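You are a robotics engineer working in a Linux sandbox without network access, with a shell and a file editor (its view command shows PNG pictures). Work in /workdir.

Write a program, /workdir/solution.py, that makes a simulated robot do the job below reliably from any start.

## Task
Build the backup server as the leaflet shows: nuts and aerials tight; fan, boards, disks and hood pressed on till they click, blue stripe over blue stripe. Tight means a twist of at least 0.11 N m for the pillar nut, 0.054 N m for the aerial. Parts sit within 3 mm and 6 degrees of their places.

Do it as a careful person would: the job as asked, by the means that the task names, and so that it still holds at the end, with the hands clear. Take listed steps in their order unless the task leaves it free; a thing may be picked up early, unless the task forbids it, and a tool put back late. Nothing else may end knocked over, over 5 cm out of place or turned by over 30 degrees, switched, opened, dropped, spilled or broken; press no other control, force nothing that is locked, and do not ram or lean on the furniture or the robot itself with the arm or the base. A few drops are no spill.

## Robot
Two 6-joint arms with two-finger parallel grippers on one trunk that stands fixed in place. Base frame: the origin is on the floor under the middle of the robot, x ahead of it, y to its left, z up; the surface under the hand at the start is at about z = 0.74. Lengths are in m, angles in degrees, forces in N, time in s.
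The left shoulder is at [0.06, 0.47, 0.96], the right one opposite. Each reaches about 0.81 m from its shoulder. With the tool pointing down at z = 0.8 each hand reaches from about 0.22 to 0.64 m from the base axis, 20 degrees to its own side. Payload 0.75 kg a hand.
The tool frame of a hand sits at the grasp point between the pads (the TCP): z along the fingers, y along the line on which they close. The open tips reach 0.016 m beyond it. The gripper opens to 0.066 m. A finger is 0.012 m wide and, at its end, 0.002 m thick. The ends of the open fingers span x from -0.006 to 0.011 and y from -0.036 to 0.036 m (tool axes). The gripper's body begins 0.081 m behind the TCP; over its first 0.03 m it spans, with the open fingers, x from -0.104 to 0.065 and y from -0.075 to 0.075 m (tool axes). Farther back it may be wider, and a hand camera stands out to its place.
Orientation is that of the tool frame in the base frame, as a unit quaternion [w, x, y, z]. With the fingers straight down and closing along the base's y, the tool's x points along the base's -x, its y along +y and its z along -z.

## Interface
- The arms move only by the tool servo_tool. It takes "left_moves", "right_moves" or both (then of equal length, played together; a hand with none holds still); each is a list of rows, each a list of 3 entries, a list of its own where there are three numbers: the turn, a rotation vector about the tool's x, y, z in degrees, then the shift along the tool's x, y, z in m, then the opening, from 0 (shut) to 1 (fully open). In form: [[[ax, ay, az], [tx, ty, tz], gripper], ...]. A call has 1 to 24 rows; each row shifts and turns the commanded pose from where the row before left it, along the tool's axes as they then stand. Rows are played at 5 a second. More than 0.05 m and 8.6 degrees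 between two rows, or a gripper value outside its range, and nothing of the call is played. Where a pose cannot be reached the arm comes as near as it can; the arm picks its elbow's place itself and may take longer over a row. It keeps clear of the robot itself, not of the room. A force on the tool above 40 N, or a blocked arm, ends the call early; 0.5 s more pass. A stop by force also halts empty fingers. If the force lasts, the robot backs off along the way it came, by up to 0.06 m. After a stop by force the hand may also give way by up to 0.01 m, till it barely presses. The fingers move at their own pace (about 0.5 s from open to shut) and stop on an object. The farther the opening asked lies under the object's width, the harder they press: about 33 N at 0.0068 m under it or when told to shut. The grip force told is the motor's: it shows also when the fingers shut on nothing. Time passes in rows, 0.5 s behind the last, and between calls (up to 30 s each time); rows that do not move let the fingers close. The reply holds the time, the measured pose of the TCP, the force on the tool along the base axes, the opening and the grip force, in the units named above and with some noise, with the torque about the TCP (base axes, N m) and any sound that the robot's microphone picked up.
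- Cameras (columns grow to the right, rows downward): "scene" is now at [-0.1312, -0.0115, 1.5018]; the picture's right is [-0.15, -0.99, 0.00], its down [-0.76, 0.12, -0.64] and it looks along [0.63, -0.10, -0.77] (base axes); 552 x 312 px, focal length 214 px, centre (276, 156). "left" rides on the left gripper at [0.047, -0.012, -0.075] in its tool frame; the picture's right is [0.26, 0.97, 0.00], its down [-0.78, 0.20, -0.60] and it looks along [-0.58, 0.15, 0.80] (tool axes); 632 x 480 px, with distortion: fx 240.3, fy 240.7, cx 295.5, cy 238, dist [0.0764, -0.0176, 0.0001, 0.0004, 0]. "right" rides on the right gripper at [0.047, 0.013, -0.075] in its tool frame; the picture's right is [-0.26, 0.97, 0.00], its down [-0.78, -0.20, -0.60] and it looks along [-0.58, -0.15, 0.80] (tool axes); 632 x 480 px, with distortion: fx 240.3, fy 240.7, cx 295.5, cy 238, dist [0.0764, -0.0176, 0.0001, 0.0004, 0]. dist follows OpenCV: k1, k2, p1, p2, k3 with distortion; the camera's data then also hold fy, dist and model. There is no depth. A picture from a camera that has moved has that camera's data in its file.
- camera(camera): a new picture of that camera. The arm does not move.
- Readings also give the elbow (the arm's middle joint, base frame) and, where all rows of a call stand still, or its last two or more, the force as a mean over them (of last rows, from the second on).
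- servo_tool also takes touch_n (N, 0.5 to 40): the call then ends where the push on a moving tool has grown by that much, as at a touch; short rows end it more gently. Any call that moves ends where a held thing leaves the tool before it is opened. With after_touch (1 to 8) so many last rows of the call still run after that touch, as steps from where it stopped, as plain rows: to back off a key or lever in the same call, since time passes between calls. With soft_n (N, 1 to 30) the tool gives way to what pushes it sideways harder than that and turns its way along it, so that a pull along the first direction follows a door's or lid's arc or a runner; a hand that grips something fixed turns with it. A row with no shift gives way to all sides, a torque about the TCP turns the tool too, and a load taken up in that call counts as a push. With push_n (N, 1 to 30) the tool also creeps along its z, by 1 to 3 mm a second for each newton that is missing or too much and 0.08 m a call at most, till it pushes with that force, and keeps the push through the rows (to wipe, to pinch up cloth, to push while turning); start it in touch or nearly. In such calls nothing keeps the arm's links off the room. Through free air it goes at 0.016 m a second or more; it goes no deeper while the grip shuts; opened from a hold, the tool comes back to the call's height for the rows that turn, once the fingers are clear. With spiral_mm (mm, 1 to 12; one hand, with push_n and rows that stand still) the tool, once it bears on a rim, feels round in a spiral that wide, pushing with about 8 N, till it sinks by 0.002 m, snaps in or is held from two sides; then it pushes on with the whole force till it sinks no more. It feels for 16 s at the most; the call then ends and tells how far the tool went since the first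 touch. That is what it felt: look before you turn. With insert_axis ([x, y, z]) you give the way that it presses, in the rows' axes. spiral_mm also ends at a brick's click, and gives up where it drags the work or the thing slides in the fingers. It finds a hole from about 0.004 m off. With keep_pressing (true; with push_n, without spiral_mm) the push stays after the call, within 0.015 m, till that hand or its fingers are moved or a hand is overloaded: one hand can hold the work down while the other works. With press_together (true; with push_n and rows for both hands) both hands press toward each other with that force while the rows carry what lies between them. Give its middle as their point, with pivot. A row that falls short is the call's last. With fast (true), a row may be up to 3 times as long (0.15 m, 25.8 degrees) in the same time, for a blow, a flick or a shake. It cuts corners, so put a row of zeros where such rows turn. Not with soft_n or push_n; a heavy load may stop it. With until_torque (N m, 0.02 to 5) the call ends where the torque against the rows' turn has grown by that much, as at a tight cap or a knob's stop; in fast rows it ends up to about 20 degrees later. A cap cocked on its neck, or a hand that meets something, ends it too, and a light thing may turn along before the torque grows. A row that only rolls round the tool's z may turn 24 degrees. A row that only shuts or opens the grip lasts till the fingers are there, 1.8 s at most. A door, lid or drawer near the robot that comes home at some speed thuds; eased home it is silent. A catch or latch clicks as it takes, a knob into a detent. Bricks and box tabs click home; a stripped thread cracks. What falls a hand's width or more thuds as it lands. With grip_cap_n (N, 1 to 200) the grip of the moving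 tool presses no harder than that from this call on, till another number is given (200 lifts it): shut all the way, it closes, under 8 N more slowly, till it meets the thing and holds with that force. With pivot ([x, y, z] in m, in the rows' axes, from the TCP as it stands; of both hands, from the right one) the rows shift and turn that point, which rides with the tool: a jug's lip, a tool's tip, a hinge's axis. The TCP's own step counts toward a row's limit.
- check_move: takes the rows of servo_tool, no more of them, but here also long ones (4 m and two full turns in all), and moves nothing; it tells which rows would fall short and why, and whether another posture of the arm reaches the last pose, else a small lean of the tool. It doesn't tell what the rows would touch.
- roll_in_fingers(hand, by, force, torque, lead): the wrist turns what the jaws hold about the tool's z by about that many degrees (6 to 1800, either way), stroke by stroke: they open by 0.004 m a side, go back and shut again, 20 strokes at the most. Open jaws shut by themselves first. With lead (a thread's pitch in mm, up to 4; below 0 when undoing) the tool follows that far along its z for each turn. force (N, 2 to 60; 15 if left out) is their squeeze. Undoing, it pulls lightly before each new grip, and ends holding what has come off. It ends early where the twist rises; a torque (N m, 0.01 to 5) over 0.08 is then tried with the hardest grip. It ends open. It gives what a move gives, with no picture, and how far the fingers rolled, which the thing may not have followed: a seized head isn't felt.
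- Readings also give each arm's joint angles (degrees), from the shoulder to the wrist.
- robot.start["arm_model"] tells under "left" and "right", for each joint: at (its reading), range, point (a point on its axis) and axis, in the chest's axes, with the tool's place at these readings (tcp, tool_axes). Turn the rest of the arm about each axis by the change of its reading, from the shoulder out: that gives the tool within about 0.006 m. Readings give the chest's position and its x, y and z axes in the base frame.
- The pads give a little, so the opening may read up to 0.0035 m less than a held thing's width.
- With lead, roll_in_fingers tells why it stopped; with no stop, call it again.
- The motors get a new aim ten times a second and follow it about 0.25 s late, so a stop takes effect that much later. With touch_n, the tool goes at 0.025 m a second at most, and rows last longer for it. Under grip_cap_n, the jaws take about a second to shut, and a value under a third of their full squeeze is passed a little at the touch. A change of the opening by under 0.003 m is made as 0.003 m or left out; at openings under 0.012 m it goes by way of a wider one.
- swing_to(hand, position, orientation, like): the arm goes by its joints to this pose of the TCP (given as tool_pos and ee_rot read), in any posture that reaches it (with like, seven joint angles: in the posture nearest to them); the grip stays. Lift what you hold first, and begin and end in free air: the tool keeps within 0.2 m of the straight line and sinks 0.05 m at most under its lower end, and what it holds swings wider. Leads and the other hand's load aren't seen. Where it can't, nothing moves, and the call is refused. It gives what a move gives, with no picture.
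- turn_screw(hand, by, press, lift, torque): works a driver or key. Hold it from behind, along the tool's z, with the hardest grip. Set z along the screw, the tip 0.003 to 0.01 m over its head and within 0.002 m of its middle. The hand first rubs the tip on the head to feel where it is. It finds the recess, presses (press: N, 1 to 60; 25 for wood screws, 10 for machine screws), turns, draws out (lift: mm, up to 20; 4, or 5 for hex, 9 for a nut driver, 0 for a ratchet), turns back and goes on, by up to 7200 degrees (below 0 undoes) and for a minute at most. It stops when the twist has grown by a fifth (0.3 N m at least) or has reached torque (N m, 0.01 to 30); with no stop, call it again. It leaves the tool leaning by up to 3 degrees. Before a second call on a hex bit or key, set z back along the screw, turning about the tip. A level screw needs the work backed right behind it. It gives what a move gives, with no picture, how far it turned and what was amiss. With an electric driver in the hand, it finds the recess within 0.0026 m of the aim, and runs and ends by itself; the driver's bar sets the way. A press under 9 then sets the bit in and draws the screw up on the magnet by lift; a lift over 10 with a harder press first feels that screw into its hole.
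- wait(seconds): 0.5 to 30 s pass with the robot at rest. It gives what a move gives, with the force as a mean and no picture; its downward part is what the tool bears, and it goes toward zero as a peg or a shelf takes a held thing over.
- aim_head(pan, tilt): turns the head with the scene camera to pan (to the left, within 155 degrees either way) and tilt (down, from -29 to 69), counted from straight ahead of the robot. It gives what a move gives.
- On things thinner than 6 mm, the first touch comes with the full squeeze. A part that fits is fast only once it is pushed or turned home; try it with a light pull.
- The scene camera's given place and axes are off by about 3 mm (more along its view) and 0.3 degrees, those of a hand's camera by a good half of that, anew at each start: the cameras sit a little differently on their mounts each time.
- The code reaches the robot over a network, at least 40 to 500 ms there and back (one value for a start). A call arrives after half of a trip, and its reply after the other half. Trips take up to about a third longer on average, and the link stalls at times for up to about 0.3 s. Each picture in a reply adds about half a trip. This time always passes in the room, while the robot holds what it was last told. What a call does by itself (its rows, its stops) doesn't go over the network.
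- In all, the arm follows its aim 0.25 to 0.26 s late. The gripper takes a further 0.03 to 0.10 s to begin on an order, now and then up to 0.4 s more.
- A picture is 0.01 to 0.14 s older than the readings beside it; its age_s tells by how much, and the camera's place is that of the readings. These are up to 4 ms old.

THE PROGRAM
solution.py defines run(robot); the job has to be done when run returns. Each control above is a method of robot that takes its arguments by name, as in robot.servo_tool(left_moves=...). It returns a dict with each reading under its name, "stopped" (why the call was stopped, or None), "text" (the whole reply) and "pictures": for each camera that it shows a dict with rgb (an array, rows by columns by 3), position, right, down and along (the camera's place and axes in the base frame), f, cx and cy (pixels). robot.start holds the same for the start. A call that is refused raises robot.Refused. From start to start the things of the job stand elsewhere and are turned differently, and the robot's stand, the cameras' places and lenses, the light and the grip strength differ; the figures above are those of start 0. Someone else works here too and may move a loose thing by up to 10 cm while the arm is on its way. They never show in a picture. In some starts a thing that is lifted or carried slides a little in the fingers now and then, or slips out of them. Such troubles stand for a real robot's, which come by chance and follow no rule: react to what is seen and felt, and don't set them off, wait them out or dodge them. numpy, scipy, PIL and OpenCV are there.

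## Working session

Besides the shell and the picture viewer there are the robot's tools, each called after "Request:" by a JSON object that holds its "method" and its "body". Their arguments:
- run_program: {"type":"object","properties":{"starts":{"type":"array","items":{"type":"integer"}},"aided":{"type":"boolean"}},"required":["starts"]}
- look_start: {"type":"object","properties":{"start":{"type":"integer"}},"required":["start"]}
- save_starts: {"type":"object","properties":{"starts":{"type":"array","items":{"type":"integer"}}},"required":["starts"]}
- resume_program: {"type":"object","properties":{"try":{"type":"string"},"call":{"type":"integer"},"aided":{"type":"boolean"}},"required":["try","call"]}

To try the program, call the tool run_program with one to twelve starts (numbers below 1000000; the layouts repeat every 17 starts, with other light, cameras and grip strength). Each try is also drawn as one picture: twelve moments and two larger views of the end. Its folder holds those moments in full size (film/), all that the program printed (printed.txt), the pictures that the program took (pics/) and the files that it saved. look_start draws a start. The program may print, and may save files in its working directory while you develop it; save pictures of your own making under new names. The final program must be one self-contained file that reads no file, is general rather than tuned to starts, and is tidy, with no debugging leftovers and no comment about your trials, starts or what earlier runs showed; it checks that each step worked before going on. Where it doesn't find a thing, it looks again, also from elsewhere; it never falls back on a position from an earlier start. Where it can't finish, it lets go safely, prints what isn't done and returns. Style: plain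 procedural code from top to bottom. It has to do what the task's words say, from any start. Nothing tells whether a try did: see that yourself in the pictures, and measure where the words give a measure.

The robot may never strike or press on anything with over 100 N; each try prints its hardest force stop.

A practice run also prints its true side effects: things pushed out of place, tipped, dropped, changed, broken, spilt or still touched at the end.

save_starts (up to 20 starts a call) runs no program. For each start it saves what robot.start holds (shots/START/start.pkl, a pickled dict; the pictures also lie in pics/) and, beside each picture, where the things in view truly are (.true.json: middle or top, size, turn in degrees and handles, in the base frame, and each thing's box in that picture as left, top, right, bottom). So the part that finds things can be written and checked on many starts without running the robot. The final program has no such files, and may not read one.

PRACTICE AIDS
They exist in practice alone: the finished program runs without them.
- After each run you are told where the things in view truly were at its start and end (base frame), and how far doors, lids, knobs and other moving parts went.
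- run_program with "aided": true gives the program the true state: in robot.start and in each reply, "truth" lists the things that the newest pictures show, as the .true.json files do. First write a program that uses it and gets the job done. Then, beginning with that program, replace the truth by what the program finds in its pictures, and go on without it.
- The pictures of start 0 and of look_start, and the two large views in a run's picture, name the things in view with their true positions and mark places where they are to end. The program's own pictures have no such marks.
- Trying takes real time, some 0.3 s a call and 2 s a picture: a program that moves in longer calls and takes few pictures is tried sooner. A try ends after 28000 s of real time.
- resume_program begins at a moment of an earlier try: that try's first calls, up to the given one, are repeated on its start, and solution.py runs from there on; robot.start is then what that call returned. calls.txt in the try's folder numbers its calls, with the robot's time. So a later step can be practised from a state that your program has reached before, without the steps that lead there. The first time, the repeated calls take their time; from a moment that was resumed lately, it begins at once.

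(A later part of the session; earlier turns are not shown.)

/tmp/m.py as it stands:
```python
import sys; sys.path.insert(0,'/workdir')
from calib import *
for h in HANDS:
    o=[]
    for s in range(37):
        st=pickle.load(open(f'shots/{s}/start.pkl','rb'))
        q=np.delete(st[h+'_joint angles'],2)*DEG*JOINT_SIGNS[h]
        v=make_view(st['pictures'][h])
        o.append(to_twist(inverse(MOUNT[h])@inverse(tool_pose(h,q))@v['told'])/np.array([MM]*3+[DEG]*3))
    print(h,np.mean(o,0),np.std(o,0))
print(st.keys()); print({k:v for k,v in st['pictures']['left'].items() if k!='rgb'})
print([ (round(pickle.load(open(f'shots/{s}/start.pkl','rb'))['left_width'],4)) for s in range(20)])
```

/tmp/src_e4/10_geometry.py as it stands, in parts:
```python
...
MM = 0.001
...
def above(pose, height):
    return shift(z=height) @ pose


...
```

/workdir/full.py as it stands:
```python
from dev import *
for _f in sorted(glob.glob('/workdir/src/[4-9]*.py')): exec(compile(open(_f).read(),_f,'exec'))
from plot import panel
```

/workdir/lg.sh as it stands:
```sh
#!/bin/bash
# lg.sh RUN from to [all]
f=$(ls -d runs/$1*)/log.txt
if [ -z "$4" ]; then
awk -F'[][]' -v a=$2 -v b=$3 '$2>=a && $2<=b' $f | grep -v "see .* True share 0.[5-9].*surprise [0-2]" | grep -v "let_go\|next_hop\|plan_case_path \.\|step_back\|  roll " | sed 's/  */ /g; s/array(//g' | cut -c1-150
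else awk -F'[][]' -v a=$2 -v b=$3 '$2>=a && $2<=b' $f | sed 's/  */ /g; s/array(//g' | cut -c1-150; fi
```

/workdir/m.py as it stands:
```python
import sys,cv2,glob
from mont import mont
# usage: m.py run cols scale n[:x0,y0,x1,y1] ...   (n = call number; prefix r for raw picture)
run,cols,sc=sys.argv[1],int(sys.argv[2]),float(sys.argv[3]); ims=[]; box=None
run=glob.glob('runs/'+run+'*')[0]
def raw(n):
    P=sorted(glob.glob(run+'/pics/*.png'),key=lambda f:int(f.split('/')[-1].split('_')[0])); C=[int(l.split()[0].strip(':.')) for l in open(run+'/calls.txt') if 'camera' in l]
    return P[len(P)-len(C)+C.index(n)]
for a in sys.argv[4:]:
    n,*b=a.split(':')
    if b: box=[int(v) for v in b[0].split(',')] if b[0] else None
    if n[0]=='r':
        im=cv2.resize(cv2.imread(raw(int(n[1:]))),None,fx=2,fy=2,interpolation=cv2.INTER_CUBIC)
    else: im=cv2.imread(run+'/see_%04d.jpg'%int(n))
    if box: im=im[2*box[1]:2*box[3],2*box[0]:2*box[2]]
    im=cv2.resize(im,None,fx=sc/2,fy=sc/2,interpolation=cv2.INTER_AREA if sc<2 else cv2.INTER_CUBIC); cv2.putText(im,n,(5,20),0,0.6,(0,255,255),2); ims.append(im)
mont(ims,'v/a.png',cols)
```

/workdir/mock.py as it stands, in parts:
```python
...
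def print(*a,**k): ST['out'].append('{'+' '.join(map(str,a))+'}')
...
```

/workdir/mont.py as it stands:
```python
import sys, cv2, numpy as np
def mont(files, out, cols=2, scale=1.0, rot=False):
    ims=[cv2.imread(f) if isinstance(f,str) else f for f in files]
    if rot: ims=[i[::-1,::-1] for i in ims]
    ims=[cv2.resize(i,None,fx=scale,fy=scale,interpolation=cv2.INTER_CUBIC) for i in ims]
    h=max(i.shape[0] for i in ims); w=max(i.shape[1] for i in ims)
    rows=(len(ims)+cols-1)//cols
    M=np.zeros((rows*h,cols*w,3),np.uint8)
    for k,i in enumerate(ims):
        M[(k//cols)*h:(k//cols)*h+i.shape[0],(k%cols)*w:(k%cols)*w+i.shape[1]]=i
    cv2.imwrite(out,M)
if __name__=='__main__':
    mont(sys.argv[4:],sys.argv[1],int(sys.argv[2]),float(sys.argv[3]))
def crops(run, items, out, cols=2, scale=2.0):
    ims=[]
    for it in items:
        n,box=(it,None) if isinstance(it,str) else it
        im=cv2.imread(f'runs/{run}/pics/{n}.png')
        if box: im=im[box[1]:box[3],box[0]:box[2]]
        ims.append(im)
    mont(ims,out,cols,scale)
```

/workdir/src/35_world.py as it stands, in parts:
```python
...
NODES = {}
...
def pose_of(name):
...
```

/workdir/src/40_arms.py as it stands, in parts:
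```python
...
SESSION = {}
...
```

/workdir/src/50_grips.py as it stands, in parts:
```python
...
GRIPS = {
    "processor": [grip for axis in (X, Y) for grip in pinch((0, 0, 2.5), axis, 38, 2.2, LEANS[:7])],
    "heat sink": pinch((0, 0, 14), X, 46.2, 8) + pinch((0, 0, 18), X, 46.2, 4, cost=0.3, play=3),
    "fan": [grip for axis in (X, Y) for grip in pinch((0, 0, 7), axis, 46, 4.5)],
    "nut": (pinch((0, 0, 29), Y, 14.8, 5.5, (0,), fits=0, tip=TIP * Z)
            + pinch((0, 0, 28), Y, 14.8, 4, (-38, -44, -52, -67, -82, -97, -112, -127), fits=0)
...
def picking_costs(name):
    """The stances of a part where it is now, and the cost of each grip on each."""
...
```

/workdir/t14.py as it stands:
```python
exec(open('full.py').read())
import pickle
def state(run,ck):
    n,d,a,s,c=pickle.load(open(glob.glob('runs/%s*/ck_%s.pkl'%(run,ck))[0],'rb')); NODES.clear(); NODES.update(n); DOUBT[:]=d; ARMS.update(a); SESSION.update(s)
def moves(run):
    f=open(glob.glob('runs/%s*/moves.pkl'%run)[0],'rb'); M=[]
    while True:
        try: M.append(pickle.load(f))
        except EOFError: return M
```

```bash
cd /workdir && ./lg.sh 063_start145 560 660 all | sed 's/ T \[.*//' | head -60;  python3 m.py 063_start145 2 1.0 655 657 r655 r657 2>&1 | tail -1; ls runs/063_start145/see_06[0-6]*
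```

```text
[561] see case True share 0.70 n 526 surprise 0.6 [ 0.1 0. -0.2 -0. 0. -0. ]
[561] BUILT memory 1 True calls 71 real 89 true [0.421, 0.14, 0.767] yaw -112.0 tilt 0 est-true [ 0. -1. 1.]
[561] CHECKPOINT done memory 1 call 561
[561] next_hop memory 2 . .
[561] next_hop done 0s 
[561] pick left memory 2 [336 240 754 -97 0] lean 0 w 4 at [ 0. 0. 24.]
[566] see card holder True share 0.71 n 309 surprise 1.3 [ 0.7 -0.8 -0.3 0.2 -0.2 0.1]
[566] see memory 2 True share 0.62 n 144 surprise 3.5 [-1.4 -0. -0.1 0.2 2.3 -0. ]
[568] see card holder True share 0.68 n 307 surprise 1.1 [ 0. 0.2 -0.1 0.1 -0.2 0. ]
[568] see memory 2 True share 0.61 n 159 surprise 0.9 [-0.2 0. 0. -0. 0.2 -0.1]
[570] pick done 9s ('F [ 1.3 -0.5 4. ]
[572] held memory 2 [ 0.3 0. 0.1 0. -0.2 0. ] true [0.335, 0.24, 0.8] yaw -96.0 tilt 2 est-true [ 1. -0. -1.]
[572] line_up left [13 0 12 0 0] 0.0101 False
[575] see case True share 0.66 n 567 surprise 0.7 [ 0.2 0.6 -0.2 -0. 0.1 -0.1]
[575] held memory 2 [ 0.3 0. 0.1 0. -0.2 0. ] true [0.385, 0.054, 0.803] yaw -112.0 tilt 1 est-true [-0. -0. 3.]
[577] see case True share 0.64 n 456 surprise 1.0 [-0.1 0.3 0.1 -0. -0. 0. ]
[577] held memory 2 [ 0.3 0. 0.1 0. -0.2 0. ] true [0.386, 0.055, 0.776] yaw -112.0 tilt 1 est-true [ 1. -1. 4.]
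[578] line_up done 8s [ 0.3 0. 0.1 0. -0.2 0. ]
[579] push to 3.6 2N -> [-0.5 -0.3 6.1] [ 0.3 -0.2 -0. ] F [ 0.7 -0.5 11.7]
[588] push to 3.6 2N -> [-0.2 0.1 7.9] [-0.2 0.1 -0.1] F [-7.2 7. 9.8]
[596] push to 3.6 2N -> [-0.4 -0.2 6.7] [ 0.3 -0.1 -0. ] F [1.4 0.6 9.7]
[598] square_up left
[608] square_up done 17s [ 0.3 0. 10.3 0. -0.2 0. ]
[608] line_up left [13 0 12 0 0] 0.0101 True
[613] see case False share 0.05 n 662 surprise 0.6 [-0.3 0.3 0.4 -0. 0.1 -0. ]
[613] see case True share 0.49 n 662 surprise 3.8 [-6.4 -3. -0.2 -0.1 0. 6.4]
[613] held memory 2 [ 0.3 0. 10.3 0. -0.2 0. ] true [0.386, 0.053, 0.807] yaw -112.0 tilt 0 est-true [ 0. -1. 1.]
[617] see case True share 0.36 n 879 surprise 2.1 [-2. 1.3 -1.1 0.1 0.2 0.3]
[617] see memory 2 False share 0.31 n 117 surprise 0.4 [ 0.1 -0.1 -0.4 0.1 -0.2 0.1]
[617] see memory 2 False share 0.31 n 117 surprise 0.4 [ 0.1 -0.1 -0.4 0.1 -0.2 0.1]
[619] WATCH memory 2 [ 7.7 0.7 40.3 0.3 -0.2 -6.6] -> [ 6.5 -0.5 37.9 0.1 0. -6.6]
[621] see case True share 0.40 n 501 surprise 1.5 [ 0.4 -0.2 0.2 0. -0.1 0. ]
[621] held memory 2 [ 0.3 0. 10.2 0. -0.2 0. ] true [0.388, 0.061, 0.779] yaw -105.0 tilt 0 est-true [ 1. -1. 1.]
[622] line_up done 25s [ 0.3 0. 10.2 0. -0.2 0. ]
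[623] push to 3.6 2N -> [1.7 0.8 7.2] [ 0.4 -0.4 0.1] F [-0.8 0.7 12. ]
[626] push to 3.6 2N -> [ 1. -0.4 6.9] [ 0.6 -0.4 -0.1] F [-4. 3.6 8.2]
[632] push to 3.6 2N -> [0.3 2.8 7.1] [ 0.5 -0.4 0.1] F [-6.1 6.4 8. ]
[634] square_up left
[645] square_up done 14s [ 0.3 0. 10.2 0. -0.2 0. ]
[645] line_up left [13 0 12 0 0] 0.0101 True
[649] see case True share 0.43 n 639 surprise 0.6 [ 0.1 -0.6 -0.3 0. -0. 0.1]
[649] held memory 2 [ 0.3 0. 10.3 0. -0.2 0. ] true [0.388, 0.061, 0.806] yaw -105.0 tilt 0 est-true [1. 0. 1.]
[653] see case True share 0.37 n 874 surprise 1.0 [-0.8 -1. -0.4 -0.1 -0. -0. ]
[653] see memory 2 False share 0.20 n 131 surprise 1.2 [-0.1 0.5 2.4 -2.6 0.3 -0.1]
[653] see memory 2 False share 0.19 n 132 surprise 0.9 [-0.1 0.5 2.5 -2.6 0.3 -0.1]
[655] WATCH memory 2 [-0.8 0.3 39.2 -0.2 0. -0. ] -> [-1. 1.7 39.5 -0.1 0. 0. ]
[657] see case True share 0.40 n 504 surprise 0.7 [ 0. -0.1 0.2 0. -0. -0. ]
[657] held memory 2 [ 0.3 0. 10.3 0. -0.2 0. ] true [0.388, 0.059, 0.78] yaw -106.0 tilt 0 est-true [1. 0. 1.]
[658] line_up done 20s [ 0.3 0. 10.3 0. -0.2 0. ]
[659] push to 3.6 2N -> [1.3 1.4 7.2] [ 0.4 -0.3 -0.2] F [-2.9 1.9 9.2]

runs/063_start145/see_0613.jpg
runs/063_start145/see_0617.jpg
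runs/063_start145/see_0621.jpg
runs/063_start145/see_0649.jpg
runs/063_start145/see_0653.jpg
runs/063_start145/see_0657.jpg
```

```bash
cd /workdir && ls runs/063_start145/see_05[67]*; python3 m.py 063_start145 2 1.0 577 621 653 657
```

```text
runs/063_start145/see_0561.jpg
runs/063_start145/see_0566.jpg
runs/063_start145/see_0568.jpg
runs/063_start145/see_0575.jpg
runs/063_start145/see_0577.jpg
```

View /workdir/v/a.png

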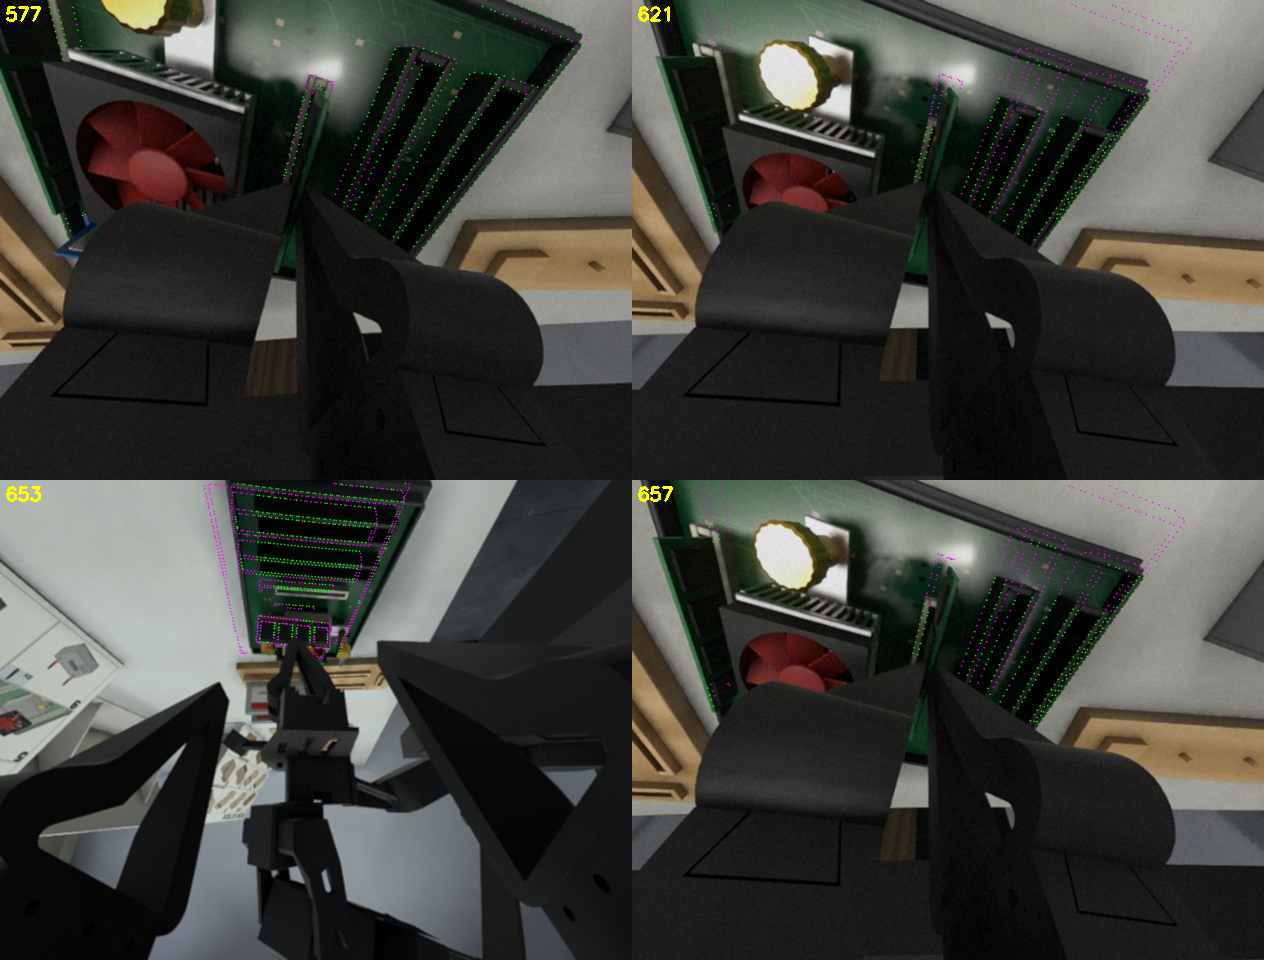

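```bash
cd /workdir && ./lg.sh 063_start146 140 275 | sed 's/ T \[.*//' | head -60
```

```text
[142] pick done 11s ('F [0.6 0.5 5. ]
[149] pick right nut 1 [ 205 -226 744 114 80] lean -67 w 15 at [ 0. 0. 28.]
[159] pick done 10s ('F [-1. -1.5 0. ]
[161] see nut 1 True share 0.46 n 55 surprise 1.6 [-1.2 0.4 -0.3 0.4 0.8 0. ]
[161] held nut 1 [ 0.1 0.1 -0.6 -0.1 0.7 0.3] true [0.213, -0.21, 0.777] yaw 167.0 tilt 82 est-true [ 2. -1. 1.]
[161] put right [ 536 -294 740 75 0]
[162] <servo_tool> stopped in row 5 (right hand): the held thing left the tool; the commanded pose is now the measured one ['stopped in row 5 (right h
[163] lose nut 1
[163] PRINT Setback with the nut 1: the nut 1 is not where it was
[163] CHECKPOINT setback1 call 163
[193] find_small nut 1 .
[193] find_small done 1s (None, [ 182., -279., 738.]), np.float64(0.2), 'true [0.54, -0.119, 0.747] yaw 69.0 tilt 82 est-true [-352. -145. -6.]')
[193] PRINT Setback with the nut 1: no grip leads the nut 1 to its seat
[193] CHECKPOINT setback2 call 193
[193] plan_case_path done 14s 
[193] draw_case .
[193] pick left case [363 -2 740 12 0] lean 0 w 16 at [45. 0. 22.]
[200] see case True share 0.47 n 806 surprise 0.6 [-0.1 0.2 0. -0. -0. -0. ]
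[202] pick done 13s ('F [-2.1 2.6 5.2]
[204] see case False share 0.32 n 646 surprise 0.4 [ 0.3 -0.8 -0.4 -0.4 -0.6 0.2]
[204] see case False share 0.33 n 653 surprise 0.3 [ 0.4 -0.5 -0.5 -0.4 -0.6 0.1]
[204] see case False share 0.33 n 653 surprise 0.3 [ 0.4 -0.5 -0.5 -0.4 -0.6 0.1]
[204] lose case
[204] PRINT Setback with the nut 1: the case is not where it was
[204] CHECKPOINT setback3 call 204
[237] find_large case .
[237] find_large done 0s (None, [360., 14., 740.]), np.float64(1.0), 'true [0.358, 0.013, 0.757] yaw 17.0 tilt 0 est-true [2. 1. 0.]')
[237] PRINT Setback with the nut 1: no grip leads the nut 1 to its seat
[237] CHECKPOINT setback4 call 237
[237] plan_case_path done 4s 
[237] draw_case .
[237] pick left case [360 14 740 17 0] lean 0 w 16 at [45. 0. 22.]
[244] see case True share 0.48 n 780 surprise 1.0 [-0.3 -0. 0.1 -0.1 -0. -0. ]
[247] pick done 12s ('F [-1.6 1.7 -0.3]
[249] see case True share 0.34 n 643 surprise 0.4 [ 0.2 -0.5 -0.2 -0.8 -0.3 -0.1]
[249] carrying [363.3 3.1 740.4 12.3 0.2 -0.1] [ 0.1 -0.1 0.5 0.3 0.8 0.1] load 5.0 F [-5. 10.7 0.8]
[251] see case True share 0.35 n 647 surprise 0.2 [ 0.1 0.2 -0.3 0.4 -0.2 -0.1]
[251] carrying [361.7 -0.7 740.9 11.7 0.6 -0.4] [ 0.1 -0. 0.6 0.6 0.4 0.2] load 5.0 F [ 5.7 -5.7 -7.1]
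[256] draw_case done 23s ([-1.8, -1.2, -0. , 0. , -0. , 0.3]), 'true [0.359, -0.002, 0.757] yaw 11.0 tilt 0 est-true [2. 1. 0.]')
[256] PRINT Setback with the nut 1: no grip leads the nut 1 to its seat
[256] CHECKPOINT setback5 call 256
[256] PRINT Setback with the nut 1: no grip leads the nut 1 to its seat
[256] CHECKPOINT setback6 call 256
[256] plan_case_path done 5s 
[256] draw_case .
[256] pick left case [361 -1 740 12 0] lean 0 w 16 at [45. 0. 22.]
[262] see case True share 0.46 n 786 surprise 1.1 [-0.3 -0.1 0. -0.1 0. -0. ]
[264] pick done 11s ('F [-4.7 6.9 2.6]
[266] see case True share 0.34 n 651 surprise 0.4 [ 0.3 -0.7 -0.4 -0.5 -0.7 0.3]
[266] carrying [358.3 14.7 740.2 16.9 0.3 -0.1] [-0.5 0. -0. 0.7 0.4 -0.3] load 5.0 F [ 6.6 -10. -10.6]
[268] see case True share 0.36 n 637 surprise 0.1 [ 0.1 0. -0.1 0. -0.2 -0. ]
[268] carrying [358.7 16. 740.6 16.9 0.5 -0.1] [-0.4 0.1 -0. 0.8 0.3 -0.3] load 5.0 F [ 6.3 -9.6 -10.2]
[273] draw_case done 22s ([ 2. , -2.2, -0. , 0. , -0. , -0.6]), 'true [0.357, 0.016, 0.757] yaw 17.0 tilt 0 est-true [2. 1. 0.]')
[273] PRINT Setback with the nut 1: no grip leads the nut 1 to its seat
[273] CHECKPOINT setback7 call 273
[273] PRINT Setback with the nut 1: no grip leads the nut 1 to its seat
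[273] CHECKPOINT setback8 call 273
```

```bash
cd /workdir && ./lg.sh 063_start153 160 440 | sed 's/ T \[.*//' | head -70
```

```text
[160] put done 13s F [ 1.6 1.6 -2.9]
[160] pick right processor [441 -79 740 45 0] lean 0 w 38 at [0. 0. 2.]
[173] pick done 8s ('F [ 0.9 1. 10.7]
[175] held processor [-0.2 -0. 1.3 0.1 -0.4 -0.3] true [0.442, -0.081, 0.768] yaw 45.0 tilt 0 est-true [-2. 0. 0.]
[175] line_up right [-33 0 17 0 0] 0.006500000000000001 False
[177] <servo_tool> stopped in row 7 (right hand): the held thing left the tool; the commanded pose is now the measured one ['stopped in row 7 (right h
[178] lose processor
[178] PRINT Setback with the processor: the processor is not where it was
[178] CHECKPOINT setback1 call 178
[209] find_small processor .
[209] find_small done 9s (None, [363., 3., 760.]), np.float64(1.0), 'true [0.366, 0.005, 0.761] yaw -122.0 tilt 16 est-true [-3. -2. 1.]')
[209] plan_case_path done 4s 
[209] pick left processor [363 3 760 -33 0] lean 0 w 38 at [0. 0. 2.]
[216] see processor True share 0.48 n 108 surprise 3.1 [ 0.1 -0.5 0.8 1. -0.3 -0.2]
[219] lose processor
[219] MISSED processor wanted 38.0 F [-1.5 2.4 4.1]
[219] PRINT Setback with the processor: the processor is not where it was
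[219] CHECKPOINT setback2 call 219
[247] find_small processor .
[247] find_small done 4s (None, [381., -10., 760.]), np.float64(1.0), 'true [0.387, -0.007, 0.761] yaw -140.0 tilt 22 est-true [-6. -3. 1.]')
[247] plan_case_path done 3s 
[247] pick left processor [381 -10 760 40 0] lean -16 w 38 at [0. 0. 2.]
[252] see processor True share 0.33 n 126 surprise 1.7 [ 2.5 -1. 0. -0.2 -0.4 0.5]
[254] see processor True share 0.34 n 108 surprise 1.1 [ 0.2 0.1 0.2 -0.1 -0.2 0.1]
[258] lose processor
[258] MISSED processor wanted 38.0 F [-4.6 6.8 13.1]
[258] PRINT Setback with the processor: the processor is not where it was
[258] CHECKPOINT setback3 call 258
[286] find_small processor .
[286] find_small done 5s (None, [376., -10., 760.]), np.float64(1.0), 'true [0.381, -0.007, 0.76] yaw -138.0 tilt 18 est-true [-5. -3. 2.]')
[286] plan_case_path done 3s 
[286] pick left processor [376 -10 760 42 0] lean -8 w 38 at [0. 0. 2.]
[293] see processor True share 0.42 n 106 surprise 2.6 [-0.6 -0.3 -0.4 -0.1 -0.6 -0. ]
[296] lose processor
[296] MISSED processor wanted 38.0 F [ 1.8 -4. 6.8]
[296] PRINT Setback with the processor: the processor is not where it was
[296] CHECKPOINT setback4 call 296
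[324] find_small processor .
[324] find_small done 5s (None, [371., -9., 760.]), np.float64(1.0), 'true [0.376, -0.006, 0.759] yaw -142.0 tilt 16 est-true [-5. -3. 3.]')
[324] plan_case_path done 4s 
[324] pick left processor [371 -9 760 38 0] lean -8 w 38 at [0. 0. 2.]
[329] see processor True share 0.49 n 103 surprise 1.3 [ 1.2 1.3 -0.6 0.3 -0.2 -0.3]
[331] see processor True share 0.40 n 105 surprise 2.3 [-0.4 -0.6 -0.1 0.3 -0.3 -0.1]
[334] lose processor
[334] MISSED processor wanted 38.0 F [-4.6 7.4 3.1]
[334] PRINT Setback with the processor: the processor is not where it was
[334] CHECKPOINT setback5 call 334
[363] find_small processor .
[363] find_small done 5s (None, [386., -14., 760.]), np.float64(1.0), 'true [0.389, -0.012, 0.762] yaw -170.0 tilt 20 est-true [-3. -2. 0.]')
[363] plan_case_path done 3s 
[363] pick left processor [386 -14 760 10 0] lean -8 w 38 at [0. 0. 2.]
[368] see processor True share 0.42 n 96 surprise 2.4 [ 0. 0.4 0.1 0.2 -0.4 2.3]
[370] see processor True share 0.44 n 118 surprise 1.4 [-0.3 0.1 0.1 -0. -0.4 0.1]
[374] lose processor
[374] MISSED processor wanted 38.0 F [-3.4 4.9 -0.3]
[374] PRINT Setback with the processor: the processor is not where it was
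[374] CHECKPOINT setback6 call 374
[403] find_small processor .
[403] find_small done 5s (None, [366., -12., 760.]), np.float64(1.0), 'true [0.37, -0.011, 0.755] yaw -173.0 tilt 0 est-true [-4. -1. 8.]')
[403] plan_case_path done 3s 
[403] pick left processor [366 -12 760 7 0] lean -16 w 38 at [0. 0. 2.]
[408] see processor False share 0.83 n 102 surprise 6.5 [ 0.7 -0.5 -6.6 0.3 0. 0.3]
[408] see processor False share 0.82 n 103 surprise 6.5 [ 0.7 -0.5 -6.6 0.3 0. 0.4]
[408] see processor False share 0.82 n 103 surprise 6.5 [ 0.7 -0.5 -6.6 0.3 0. 0.4]
[408] lose processor
[408] PRINT Setback with the processor: the processor is not where it was
[408] CHECKPOINT setback7 call 408
[436] find_small processor .
[436] find_small done 4s (None, [388., -23., 751.]), np.float64(1.0), 'true [0.37, -0.011, 0.755] yaw -173.0 tilt 0 est-true [ 18. -12. -2.]')
```

```bash
cd /workdir && cat drops.py | head -30; python3 drops.py | tail -50
```

```text
import re,glob,collections
picks=collections.Counter(); 
for f in sorted(glob.glob('runs/*/log.txt')):
    cur=None;k=0;last=None
    for l in open(f):
        m=re.match(r'\[(\d+)\] pick (\w+) ([a-z ]+?)( \d)? \[(.*?)\]',l)
        if m: cur=m.group(3); where=m.group(5); n0=m.group(1)
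        if re.search(r'pick done',l): picks[cur]+=1; k+=1; nd=int(re.match(r'\[(\d+)',l).group(1))
        if 'left the tool' in l and cur:
            n=int(re.match(r'\[(\d+)',l).group(1)); print(f[5:-8],cur,'pick no',k,'call',n,'+%d'%(n-nd),re.search(r'row \d+',l).group(0),where)
print(picks,sum(picks.values()))
021_start7 case pick no 2 call 69 +5 row 11 567   5 740 -84   0
042_start0 nut pick no 16 call 711 +89 row 4 271 272 740 180   0
042_start2 case pick no 4 call 111 +11 row 8 602  52 740   0   0
042_start3 heat sink pick no 8 call 247 +3 row 4 320 403 740 180   0
043_start2 case pick no 5 call 178 +7 row 5 562  53 740  -1   0
043_start5 case pick no 3 call 80 +3 row 4 574 -16 740 -62   0
045_start1 heat sink pick no 6 call 196 +3 row 4 332 365 740   0   0
045_start5 case pick no 3 call 78 +3 row 8 574 -23 740 -66   0
048_start57 processor pick no 5 call 115 +1 row 5 224 -20 761 -94   0
050_start63 nut pick no 9 call 294 +1 row 6  271  111  740 -120    0
050_start63 aerial pick no 23 call 845 +17 row 9  316 -144  755  -55    0
054_start79 nut pick no 8 call 291 +3 row 6 226 209 744 -27  81
054_start80 disk pick no 14 call 536 +1 row 8 504 368 753 -78   0
057_start77 hood pick no 17 call 684 +3 row 6  473 -176  740  175    0
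057_start87 processor pick no 5 call 144 +3 row 8 358 -26 761 -88   0
057_start88 hood pick no 18 call 764 +1 row 6  545 -183  740   -4    0
057_start89 nut pick no 6 call 170 +3 row 5 299  -5 740  90   0
058_start107 case pick no 3 call 95 +3 row 8 572 -22 740 -66   0
058_start108 nut pick no 3 call 93 +1 row 8 305  25 744 -98  81
058_start90 case pick no 3 call 100 +5 row 8 571 -20 740 -65   0
058_start90 processor pick no 5 call 179 +3 row 6  419 -109  761  -96    0
058_start96 hood pick no 16 call 620 +3 row 4  482 -187  740   -1    0
060_start132 nut pick no 2 call 63 +1 row 8 437  46 744 175  82
060_start132 hood pick no 18 call 721 +1 row 8  520 -131  740    6    0
060_start134 hood pick no 15 call 836 +3 row 4  550 -192  740    5    0
060_start142 processor pick no 5 call 144 +3 row 18 224 -20 761 -94   0
063_start145 memory pick no 14 call 1168 +598 row 19 336 240 754 -97   0
063_start146 nut pick no 6 call 162 +3 row 5  205 -226  744  114   80
063_start147 nut pick no 9 call 345 +1 row 6 226 209 744 -28  80
063_start148 hood pick no 16 call 653 +1 row 6 473 -68 740   7   0
063_start153 processor pick no 6 call 177 +4 row 7 441 -79 740  45   0
Counter({'nut': 352, 'aerial': 222, 'case': 219, 'heat sink': 155, 'disk': 149, 'memory': 136, 'fan': 134, 'processor': 116, 'hood': 78, 'wireless card': 70, 'peg holder': 3}) 1634
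```

```bash
cd /workdir && cat src/30_vision.py
```

```text
# ---------------------------------------------------------------- pictures

# Shadows change brightness but not colour, so a change of colour counts for more.
COLOUR_FIRST = (1.8 * np.eye(3) - 1.1 / 3).astype(np.float32)


def make_view(picture):
    image = cv2.GaussianBlur(picture["rgb"].astype(np.float32), (0, 0), 0.6)
    axes = Rotation.from_matrix(np.array([picture["right"], picture["down"], picture["along"]]).T).as_matrix()
    return dict(rgb=picture["rgb"], image=image, told=frame(axes, picture["position"]),
                focal=np.array([picture["f"], picture.get("fy", picture["f"])]),
                centre=np.array([picture["cx"], picture["cy"]]), dist=np.array(picture.get("dist", [0.0] * 5), float),
                gain=np.percentile(image[::4, ::4].reshape(-1, 3), 88, axis=0) / LOOKS["table"][0])


def project(view, points):
    """Pixels of points that are given in the camera's frame."""
    k1, k2, p1, p2, k3 = view["dist"]
    depth = np.maximum(points[..., 2], 1e-3)
    x, y = points[..., 0] / depth, points[..., 1] / depth
    r2 = np.minimum(x * x + y * y, 3.5)
    scale = 1 + r2 * (k1 + r2 * (k2 + r2 * k3))
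    return np.stack([x * scale + 2 * p1 * x * y + p2 * (r2 + 2 * x * x),
                     y * scale + 2 * p2 * x * y + p1 * (r2 + 2 * y * y)], -1) * view["focal"] + view["centre"]


def in_picture(view, pixels, margin=3):
    rows, columns = view["image"].shape[:2]
    return ((pixels >= margin) & (pixels < np.array([columns, rows]) - 1 - margin)).all(-1)


def sample(image, pixels):
    pixels = np.clip(pixels, -1e4, 1e4).astype(np.float32)
    return cv2.remap(image, pixels[..., 0], pixels[..., 1], cv2.INTER_LINEAR, borderMode=cv2.BORDER_REPLICATE)


def cast(rays, bodies, up):
    """What rays from the camera meet first: depth, colour and how far that may stray.

    bodies: (shape, pose in the camera's frame). up: the vertical in the camera's frame.
    """
    depth = np.full(len(rays), np.inf)
    colour = np.tile(np.array(LOOKS["table"][0], float), (len(rays), 1))
    stray = np.full(len(rays), float(LOOKS["table"][2]))
    for shape, pose in bodies:
        eye = inverse(pose)[:3, 3]
        ways = rays @ pose[:3, :3]
        ways[np.abs(ways) < 1e-9] = 1e-9
        a, b = (shape["low"] - eye) / ways, (shape["high"] - eye) / ways
        near = np.flatnonzero(np.maximum(np.minimum(a, b).max(1), 0) < np.maximum(a, b).min(1))
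        if not len(near):
            continue
        normals = shape["planes"][:, :3].astype(np.float32)
        facing = ways[near].astype(np.float32) @ normals.T
        facing[np.abs(facing) < 1e-9] = 1e-9
        reach = -(normals @ eye + shape["planes"][:, 3]).astype(np.float32) / facing
        entries = np.where(facing < 0, reach, -np.inf)
        enter = np.maximum.reduceat(entries, shape["first"], axis=1)
        leave = np.minimum.reduceat(np.where(facing > 0, reach, np.inf), shape["first"], axis=1)
        enter[(enter > leave) | (enter < 0)] = np.inf
        solid, hit = enter.argmin(1), enter.min(1)
        first = hit < depth[near]
        face = (entries[first] == hit[first, None]).argmax(1)
        level = np.clip(normals[face] @ (up @ pose[:3, :3]), 0, 1)[:, None]
        looks = shape["looks"][solid[first]]
        depth[near[first]] = hit[first]
        colour[near[first]] = looks[:, :3] * level + looks[:, 3:6] * (1 - level)
        stray[near[first]] = looks[:, 6]
    return depth, colour, stray


def visible_edges(view, shape, pose, bodies, up, spacing=4.0, most=500):
    """Edge points of a shape that the picture should show, with the change of colour across each."""
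    points, steps, owner = [shape["points"]], [shape["steps"]], [shape["owner"]]
    for i, solid in enumerate(shape["solids"]):
        if solid["seen"] and solid["taper"] is not None:
            outline = rod_outline(solid, inverse(pose)[:3, 3])
            points, steps, owner = points + [outline[0]], steps + [outline[1]], owner + [np.full(len(outline[0]), i)]
    points, steps, owner = np.vstack(points), np.vstack(steps), np.concatenate(owner)
    seen = apply(pose, points)
    pixels = project(view, seen)
    length = norm(project(view, apply(pose, points + steps)) - pixels)
    length *= in_picture(view, pixels) & (seen[:, 2] > 0.015)
    density = shape["seen"][owner]
    share = np.minimum(length / max(spacing, length @ density / (5 * most)), 1) * density
    keep = np.flatnonzero(np.diff(np.floor(np.cumsum(share)), prepend=0) > 0)
    rays = seen[keep] / seen[keep, 2:]
    clear = cast(rays, bodies, up)[0] > seen[keep, 2] - 0.4 * MM
    keep, rays = keep[clear], rays[clear]
    way = steps[keep] @ pose[:3, :3].T
    way = unit(way - rays * way[:, 2:])
    aside = np.c_[-way[:, 1], way[:, 0], np.zeros(len(way))] / view["focal"][0]
    depth, colour, stray = (v.reshape(4, len(keep), *v.shape[1:]) for v in
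                            cast(np.vstack([rays + aside * d for d in (-0.6, 0.6, -2, 2)]), bodies, up))
    sharp, wide, stray = colour[1] - colour[0], colour[3] - colour[2], np.hypot(stray[0], stray[1])
    change = (sharp + wide) / 2
    good = (norm(sharp) > 22) & (norm(change) > 22) & ((sharp * wide).sum(1) > 0.3 * norm(sharp) ** 2)
    good &= depth[:2].min(0) > seen[keep, 2] * 0.96
    good &= depth[2:].min(0) > seen[keep, 2] * 0.85
    keep = keep[good]
    return dict(points=points[keep], steps=steps[keep], owner=owner[keep], change=change[good] * view["gain"],
                signed=norm(change[good]) > 1.9 * stray[good])


def edge_pixels(view, edges, pose):
    pixels = project(view, apply(pose, edges["points"]))
    way = unit(project(view, apply(pose, edges["points"] + 0.2 * edges["steps"])) - pixels)
    return pixels, np.c_[-way[:, 1], way[:, 0]]


def edge_answer(edges, slope):
    """How well colour slopes (edge, trial, rgb) agree with the change expected at each edge; 1 is in full."""
    change, slope = edges["change"] @ COLOUR_FIRST, slope @ COLOUR_FIRST
    size = norm(change)[:, None]
    along = np.einsum("etc,ec->et", slope, change) / size
    along = np.where(edges["signed"][:, None], along, np.abs(along))
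    return np.maximum(along, 0) ** 2 / (norm(slope) + 1e-6) / (0.075 * size + 4)


def find_edges(view, edges, pose, reach):
    """Adds to `edges` the best few places across each at which the picture shows such a change."""
    pixels, normals = edge_pixels(view, edges, pose)
    offsets = np.arange(-reach - 1, reach + 1.01, 0.5)
    line = pixels[:, None] + offsets[:, None] * normals[:, None]
    way = np.c_[normals[:, 1], -normals[:, 0]][:, None]
    profile = sum(sample(view["image"], line + way * d) for d in (-1.0, 0.0, 1.0)) / 3
    answer = edge_answer(edges, profile[:, 2:] - profile[:, :-2])
    left, middle, right = answer[:, :-2], answer[:, 1:-1], answer[:, 2:]
    peaks = np.where((middle > left) & (middle >= right) & (middle > 0.25), middle, 0)
    places = offsets[2:-2] + 0.25 * (left - right) / np.minimum(left + right - 2 * middle, -1e-6)
    best = np.argsort(-peaks, axis=1)[:, :4]
    strength = np.take_along_axis(peaks, best, 1)
    edges.update(pixels=pixels, normals=normals, places=np.take_along_axis(places, best, 1),
                 strength=np.tanh(strength) * np.sqrt(strength / (strength[:, :1] + 1e-9)))


def edge_misfit(view, edges, pose, width):
    """Each edge's distance to its likeliest match, its weight, and how a twist of the shape changes that distance."""
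    seen = apply(pose, edges["points"])
    pixels = project(view, seen)
    gaps = edges["places"] - ((pixels - edges["pixels"]) * edges["normals"]).sum(1)[:, None]
    weights = edges["strength"] / (1 + (gaps / width) ** 2) ** 2
    best = weights.argmax(1)[:, None]
    slope = np.stack([((project(view, seen + axis * 1e-5) - pixels) * edges["normals"]).sum(1) / 1e-5
                      for axis in pose[:3, :3].T], 1)
    return (np.take_along_axis(gaps, best, 1)[:, 0], np.take_along_axis(weights, best, 1)[:, 0],
            np.c_[slope, np.cross(edges["points"], slope)])


def slopes(view):
    """Colour slopes along the columns and the rows, smoothed for a coarse search."""
    if "slopes" not in view:
        smooth = cv2.GaussianBlur(view["image"], (0, 0), 0.9)
        view["slopes"] = [cv2.Sobel(smooth, cv2.CV_32F, dx, 1 - dx, scale=0.18) for dx in (1, 0)]
    return view["slopes"]


def score_poses(view, edges, poses, most=130):
    """For each pose of the shape, the share of its edges that the picture bears out."""
    edges = {key: value[::max(1, len(value) // most)] for key, value in edges.items()}
    scores = []
    for batch in np.array_split(np.asarray(poses, np.float32), len(poses) // 1500 + 1):
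        seen = np.einsum("tij,ej->eti", batch[:, :3, :3], edges["points"], optimize=True) + batch[:, :3, 3]
        pixels = project(view, seen)
        way = np.einsum("tij,ej->eti", batch[:, :3, :3], edges["steps"], optimize=True)
        way = unit(way[..., :2] - seen[..., :2] * way[..., 2:] / seen[..., 2:])
        across, down = (sample(slope, pixels) for slope in slopes(view))
        answer = edge_answer(edges, down * way[..., :1] - across * way[..., 1:])
        scores.append((np.tanh(answer) * in_picture(view, pixels)).mean(0))
    return np.concatenate(scores)


def moved_poses(pose, twists):
    steps = np.tile(np.eye(4), (len(twists), 1, 1))
    steps[:, :3, :3] = Rotation.from_rotvec(twists[:, 3:]).as_matrix()
    steps[:, :3, 3] = twists[:, :3]
    return pose @ steps


def likely_twists(view, edges, pose, doubt, count=4):
    """Tries a grid over the three ways in which the doubt moves the edges most, and gives the best few twists."""
    values, vectors = np.linalg.eigh(doubt)
    root = vectors * np.sqrt(np.maximum(values, 0))
    pixels, normals = edge_pixels(view, edges, pose)
    effect = np.stack([((project(view, apply(pose @ from_twist(way * 0.01), edges["points"])) - pixels) * normals).sum(1)
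                       for way in root.T], 1) * 100
    sizes, ways = np.linalg.svd(effect / np.sqrt(len(effect)), full_matrices=False)[1:]
    pitch = max(1.3, (np.prod(np.maximum(6 * sizes[:3], 1.3)) / 9000) ** (1 / 3))
    axes = [np.arange(-int(3 * size / pitch), int(3 * size / pitch) + 1) * pitch for size in sizes[:3]]
    grid = np.stack(np.meshgrid(*axes), -1).reshape(-1, 3)
    grid = grid[norm(grid / sizes[:3]) <= 3.01]
    twists = (grid / sizes[:3]) @ ways[:3] @ root.T
    scores = score_poses(view, edges, moved_poses(pose, twists)) - 0.004 * norm(grid / sizes[:3]) ** 2
    best = []
    while len(best) < count and scores.max() > (0.8 * top if best else -1):
        i = scores.argmax()
        top = top if best else scores[i]
        best.append(twists[i])
        scores[norm(grid - grid[i]) < 2.2 * pitch] = -1
    return best


def settle_twist(view, edges, pose, twist, trust, reach):
    """Pulls the shape's edges onto the picture's. Gives the twist, what the picture says about it, and the share found."""
    find_edges(view, edges, pose @ from_twist(twist), reach)
    worth = min(1.0, 150 / len(edges["points"])) / 0.7 ** 2
    for width in [w for w in (4, 3, 2, 1.5, 1.2, 1, 1) if w < reach]:
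        gaps, weights, slope = edge_misfit(view, edges, pose @ from_twist(twist), width)
        told = slope.T @ (slope * weights[:, None]) * worth
        twist = twist + np.linalg.solve(told + trust, slope.T @ (weights * gaps) * worth - trust @ twist)
    return twist, told, weights.mean()


def fit_shape(view, shape, pose, doubt, bodies, up):
    """Finds a shape near `pose` (camera frame), with `doubt` the covariance of the twist that takes it to the truth."""
    edges = visible_edges(view, shape, pose, bodies + [(shape, pose)], up, spacing=3.0)
    if len(edges["points"]) < 12:
        return None
    trust = np.linalg.inv(doubt)
    trials = [settle_twist(view, dict(edges), pose, twist, trust, 5) for twist in likely_twists(view, edges, pose, doubt)]
    twist = max(trials, key=lambda t: t[2] - 0.003 * t[0] @ trust @ t[0])[0]
    found = pose @ from_twist(twist)
    edges = visible_edges(view, shape, found, bodies + [(shape, found)], up, spacing=3.0)
    if len(edges["points"]) < 12:
        return None
    twist, told, share = settle_twist(view, edges, pose, twist, trust, 3)
    return dict(twist=twist, told=told, trust=trust, share=share, edges=edges, pose=pose @ from_twist(twist),
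                surprise=np.sqrt(twist @ trust @ twist))
```

```bash
cd /workdir && ls runs/063_start146/pics | sed -n 1,400p | grep png | awk -F_ '$1>=163 && $1<=193' | tr '\n' ' '; cat m.py
```

```text
167_right.png 169_right.png 180_right.png 185_right.png 187_right.png 193_right.png import sys,cv2,glob
from mont import mont
# usage: m.py run cols scale n[:x0,y0,x1,y1] ...   (n = call number; prefix r for raw picture)
run,cols,sc=sys.argv[1],int(sys.argv[2]),float(sys.argv[3]); ims=[]; box=None
run=glob.glob('runs/'+run+'*')[0]
def raw(n):
    P=sorted(glob.glob(run+'/pics/*.png'),key=lambda f:int(f.split('/')[-1].split('_')[0])); C=[int(l.split()[0].strip(':.')) for l in open(run+'/calls.txt') if 'camera' in l]
    return P[len(P)-len(C)+C.index(n)]
for a in sys.argv[4:]:
    n,*b=a.split(':')
    if b: box=[int(v) for v in b[0].split(',')] if b[0] else None
    if n[0]=='r':
        im=cv2.resize(cv2.imread(raw(int(n[1:]))),None,fx=2,fy=2,interpolation=cv2.INTER_CUBIC)
    else: im=cv2.imread(run+'/see_%04d.jpg'%int(n))
    if box: im=im[2*box[1]:2*box[3],2*box[0]:2*box[2]]
    im=cv2.resize(im,None,fx=sc/2,fy=sc/2,interpolation=cv2.INTER_AREA if sc<2 else cv2.INTER_CUBIC); cv2.putText(im,n,(5,20),0,0.6,(0,255,255),2); ims.append(im)
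mont(ims,'v/a.png',cols)
```

```bash
cd /workdir && grep camera runs/063_start146/calls.txt | awk '$1+0>=160 && $1+0<=193' | cut -c1-60 | tr '\n' ';'; python3 m.py 063_start146 2 0.9 r161 r184 r187 r190
```

```text
161 288.8 s camera;170 303.1 s camera;173 306.1 s camera;176 309.9 s camera;179 312.8 s camera;185 322.0 s camera;188 324.8 s camera;191 327.6 s camera;Traceback (most recent call last):
  File "/workdir/m.py", line 13, in <module>
    im=cv2.resize(cv2.imread(raw(int(n[1:]))),None,fx=2,fy=2,interpolation=cv2.INTER_CUBIC)
                             ~~~^^^^^^^^^^^^
  File "/workdir/m.py", line 8, in raw
    return P[len(P)-len(C)+C.index(n)]
                           ~~~~~~~^^^
ValueError: 184 is not in list
```

```bash
cd /workdir && python3 m.py 063_start146 2 0.9 r161 r185 r188 r191
```

```text
(no output)
```

View /workdir/v/a.png

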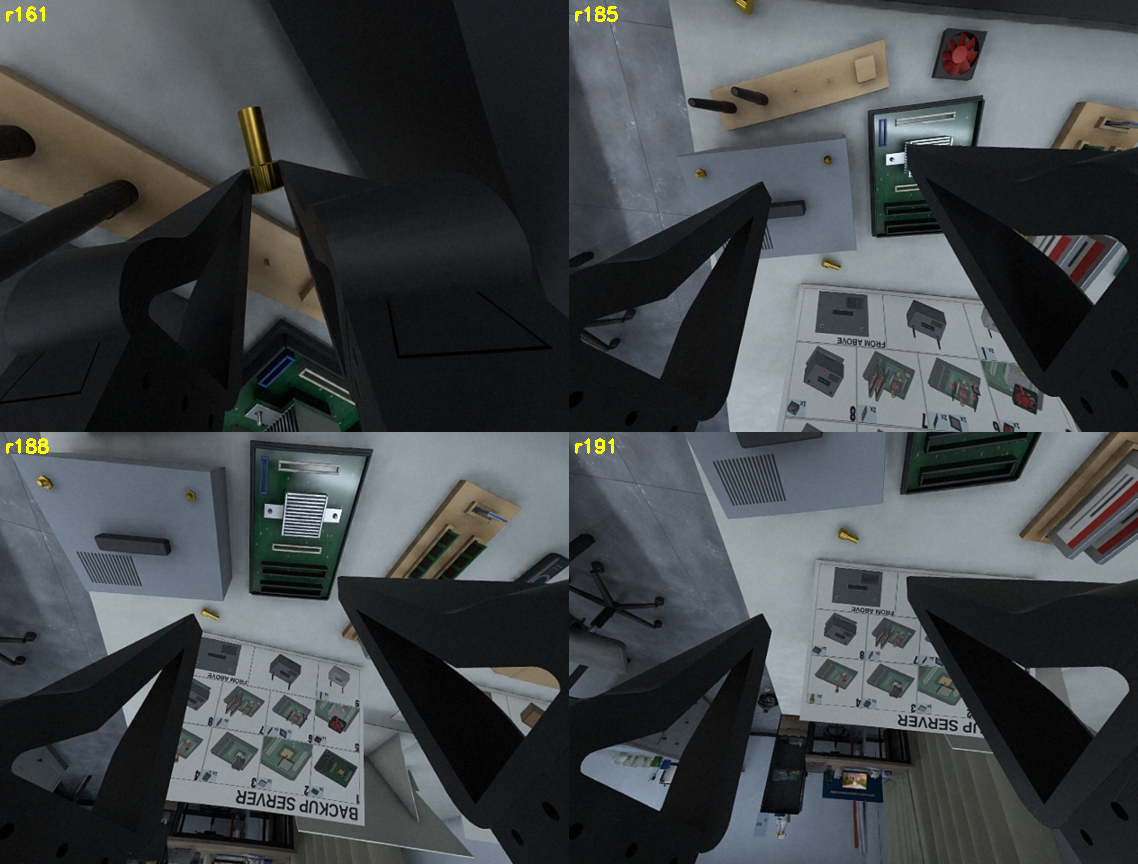

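```bash
cd /workdir && cat exp/e_deck.py | head -30; cat > t15.py <<'EOF'
exec(open('t14.py').read())
np.set_printoptions(precision=1,suppress=True,linewidth=200)
state('063_start146','setback2')
print(SESSION['near'],SESSION['far'])
T=pose_of('nut 1'); print(T[:3,3]/MM,T[:3,2])
NODES['nut 1']['pose']=above(T,0.744-T[2,3])
for df in (0.185,0.175,0.165,0.15,0.1):
    DECK_FRONT=df
    p,c=picking_costs('nut 1'); i=np.unravel_index(c.argmin(),c.shape); print(df,c.min(),i,GRIPS['nut'][i[2]]['lean'])
EOF
python3 t15.py; ls runs/063_start146/film | head -20
```

```text
def run(robot):
    wake_arms(Spy(robot)); park('left')
    for yaw in (0,90,180,-60):
        T0=frame(turn(Z,yaw*DEG)@DOWN,(0.27,-0.2,0.95)); swing('right',joints_for('right',T0))
        for z in (0.76,0.78):
            rows=[[[0,0,0],[0,0,0.95-z],0.4]]+[[[0,0,0],(T0[:3,:3].T@(-0.005*X)).tolist(),0.4]]*22
            r=robot.check_move(right_moves=rows); say(yaw,z,r['text'][:330])
0.17900000000000005 0.5670000000000004
[ 181.8 -279.4  738.2] [0.3 0.9 0.2]
0.185 inf (np.int64(0), np.int64(0), np.int64(0)) 0
0.175 inf (np.int64(0), np.int64(0), np.int64(0)) 0
0.165 0.9890538206146846 (np.int64(0), np.int64(1), np.int64(55)) 25
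0.15 0.3292564481683858 (np.int64(14), np.int64(1), np.int64(11)) -82
0.1 0.03597696915774587 (np.int64(0), np.int64(1), np.int64(11)) -82
00_0s.png
01_24s.png
02_60s.png
03_79s.png
04_101s.png
05_129s.png
06_164s.png
07_211s.png
08_263s.png
09_309s.png
10_387s.png
11_493s.png
```

View /workdir/runs/063_start146/film/11_493s.png

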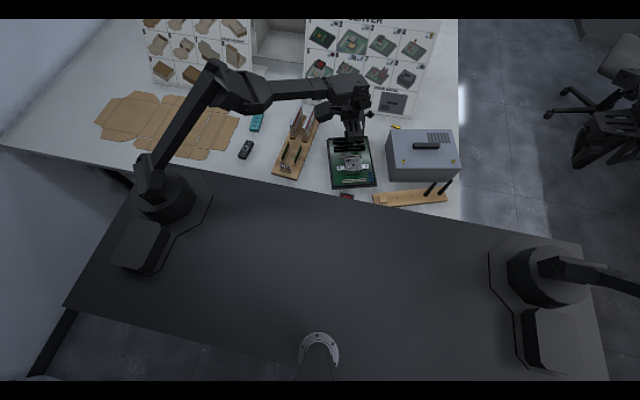

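```bash
cd /workdir && grep -l "0 0.76" runs/0[0-3]*/printed.txt 2>/dev/null | head; for f in $(grep -l "^.*90 0.76" runs/0[0-4]*/printed.txt | head -1); do cut -c1-360 $f; done
```

```text
runs/020_start10/printed.txt
0 0.76 right hand would fall short: row 9, 10, 11, 12, 13, 14, 15, 16, 17, 18, 19, 20, 21, 22, 23 (row 9: the arm would meet the robot's body; short by 0.007 m and 0.0 degrees; no clear posture reaches the last pose from here)
0 0.78 right hand would fall short: row 15, 16, 17, 18, 19, 20, 21, 22, 23 (row 15: the arm would meet the robot's body; short by 0.006 m and 0.0 degrees; no clear posture reaches the last pose from here)
90 0.76 right hand would fall short: row 5, 6, 7, 8, 9, 10, 11, 12, 13, 14, 15, 16, 17, 18, 19, 20, 21, 22, 23 (row 5: the arm would meet the robot's body; short by 0.003 m and 0.0 degrees; no clear posture reaches the last pose from here)
90 0.78 right hand would fall short: row 8, 9, 10, 11, 12, 13, 14, 15, 16, 17, 18, 19, 20, 21, 22, 23 (row 8: the arm would meet the robot's body; short by 0.003 m and 0.0 degrees; no clear posture reaches the last pose from here)
180 0.76 right hand would fall short: row 15, 16, 17, 18, 19, 20, 21, 22, 23 (row 15: the arm would meet the robot's body; short by 0.004 m and 0.0 degrees; no clear posture reaches the last pose from here)
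180 0.78 right hand would fall short: row 15, 16, 17, 18, 19, 20, 21, 22, 23 (row 15: the arm would meet the robot's body; short by 0.004 m and 0.0 degrees; no clear posture reaches the last pose from here)
-60 0.76 right hand would fall short: row 6, 7, 8, 9, 10, 11, 12, 13, 14, 15, 16, 17, 18, 19, 20, 21, 22, 23 (row 6: the arm would meet the robot's body; short by 0.006 m and 0.0 degrees; no clear posture reaches the last pose from here)
-60 0.78 right hand would fall short: row 7, 8, 9, 10, 11, 12, 13, 14, 15, 16, 17, 18, 19, 20, 21, 22, 23 (row 7: the arm would meet the robot's body; short by 0.003 m and 0.0 degrees; no clear posture reaches the last pose from here)
```

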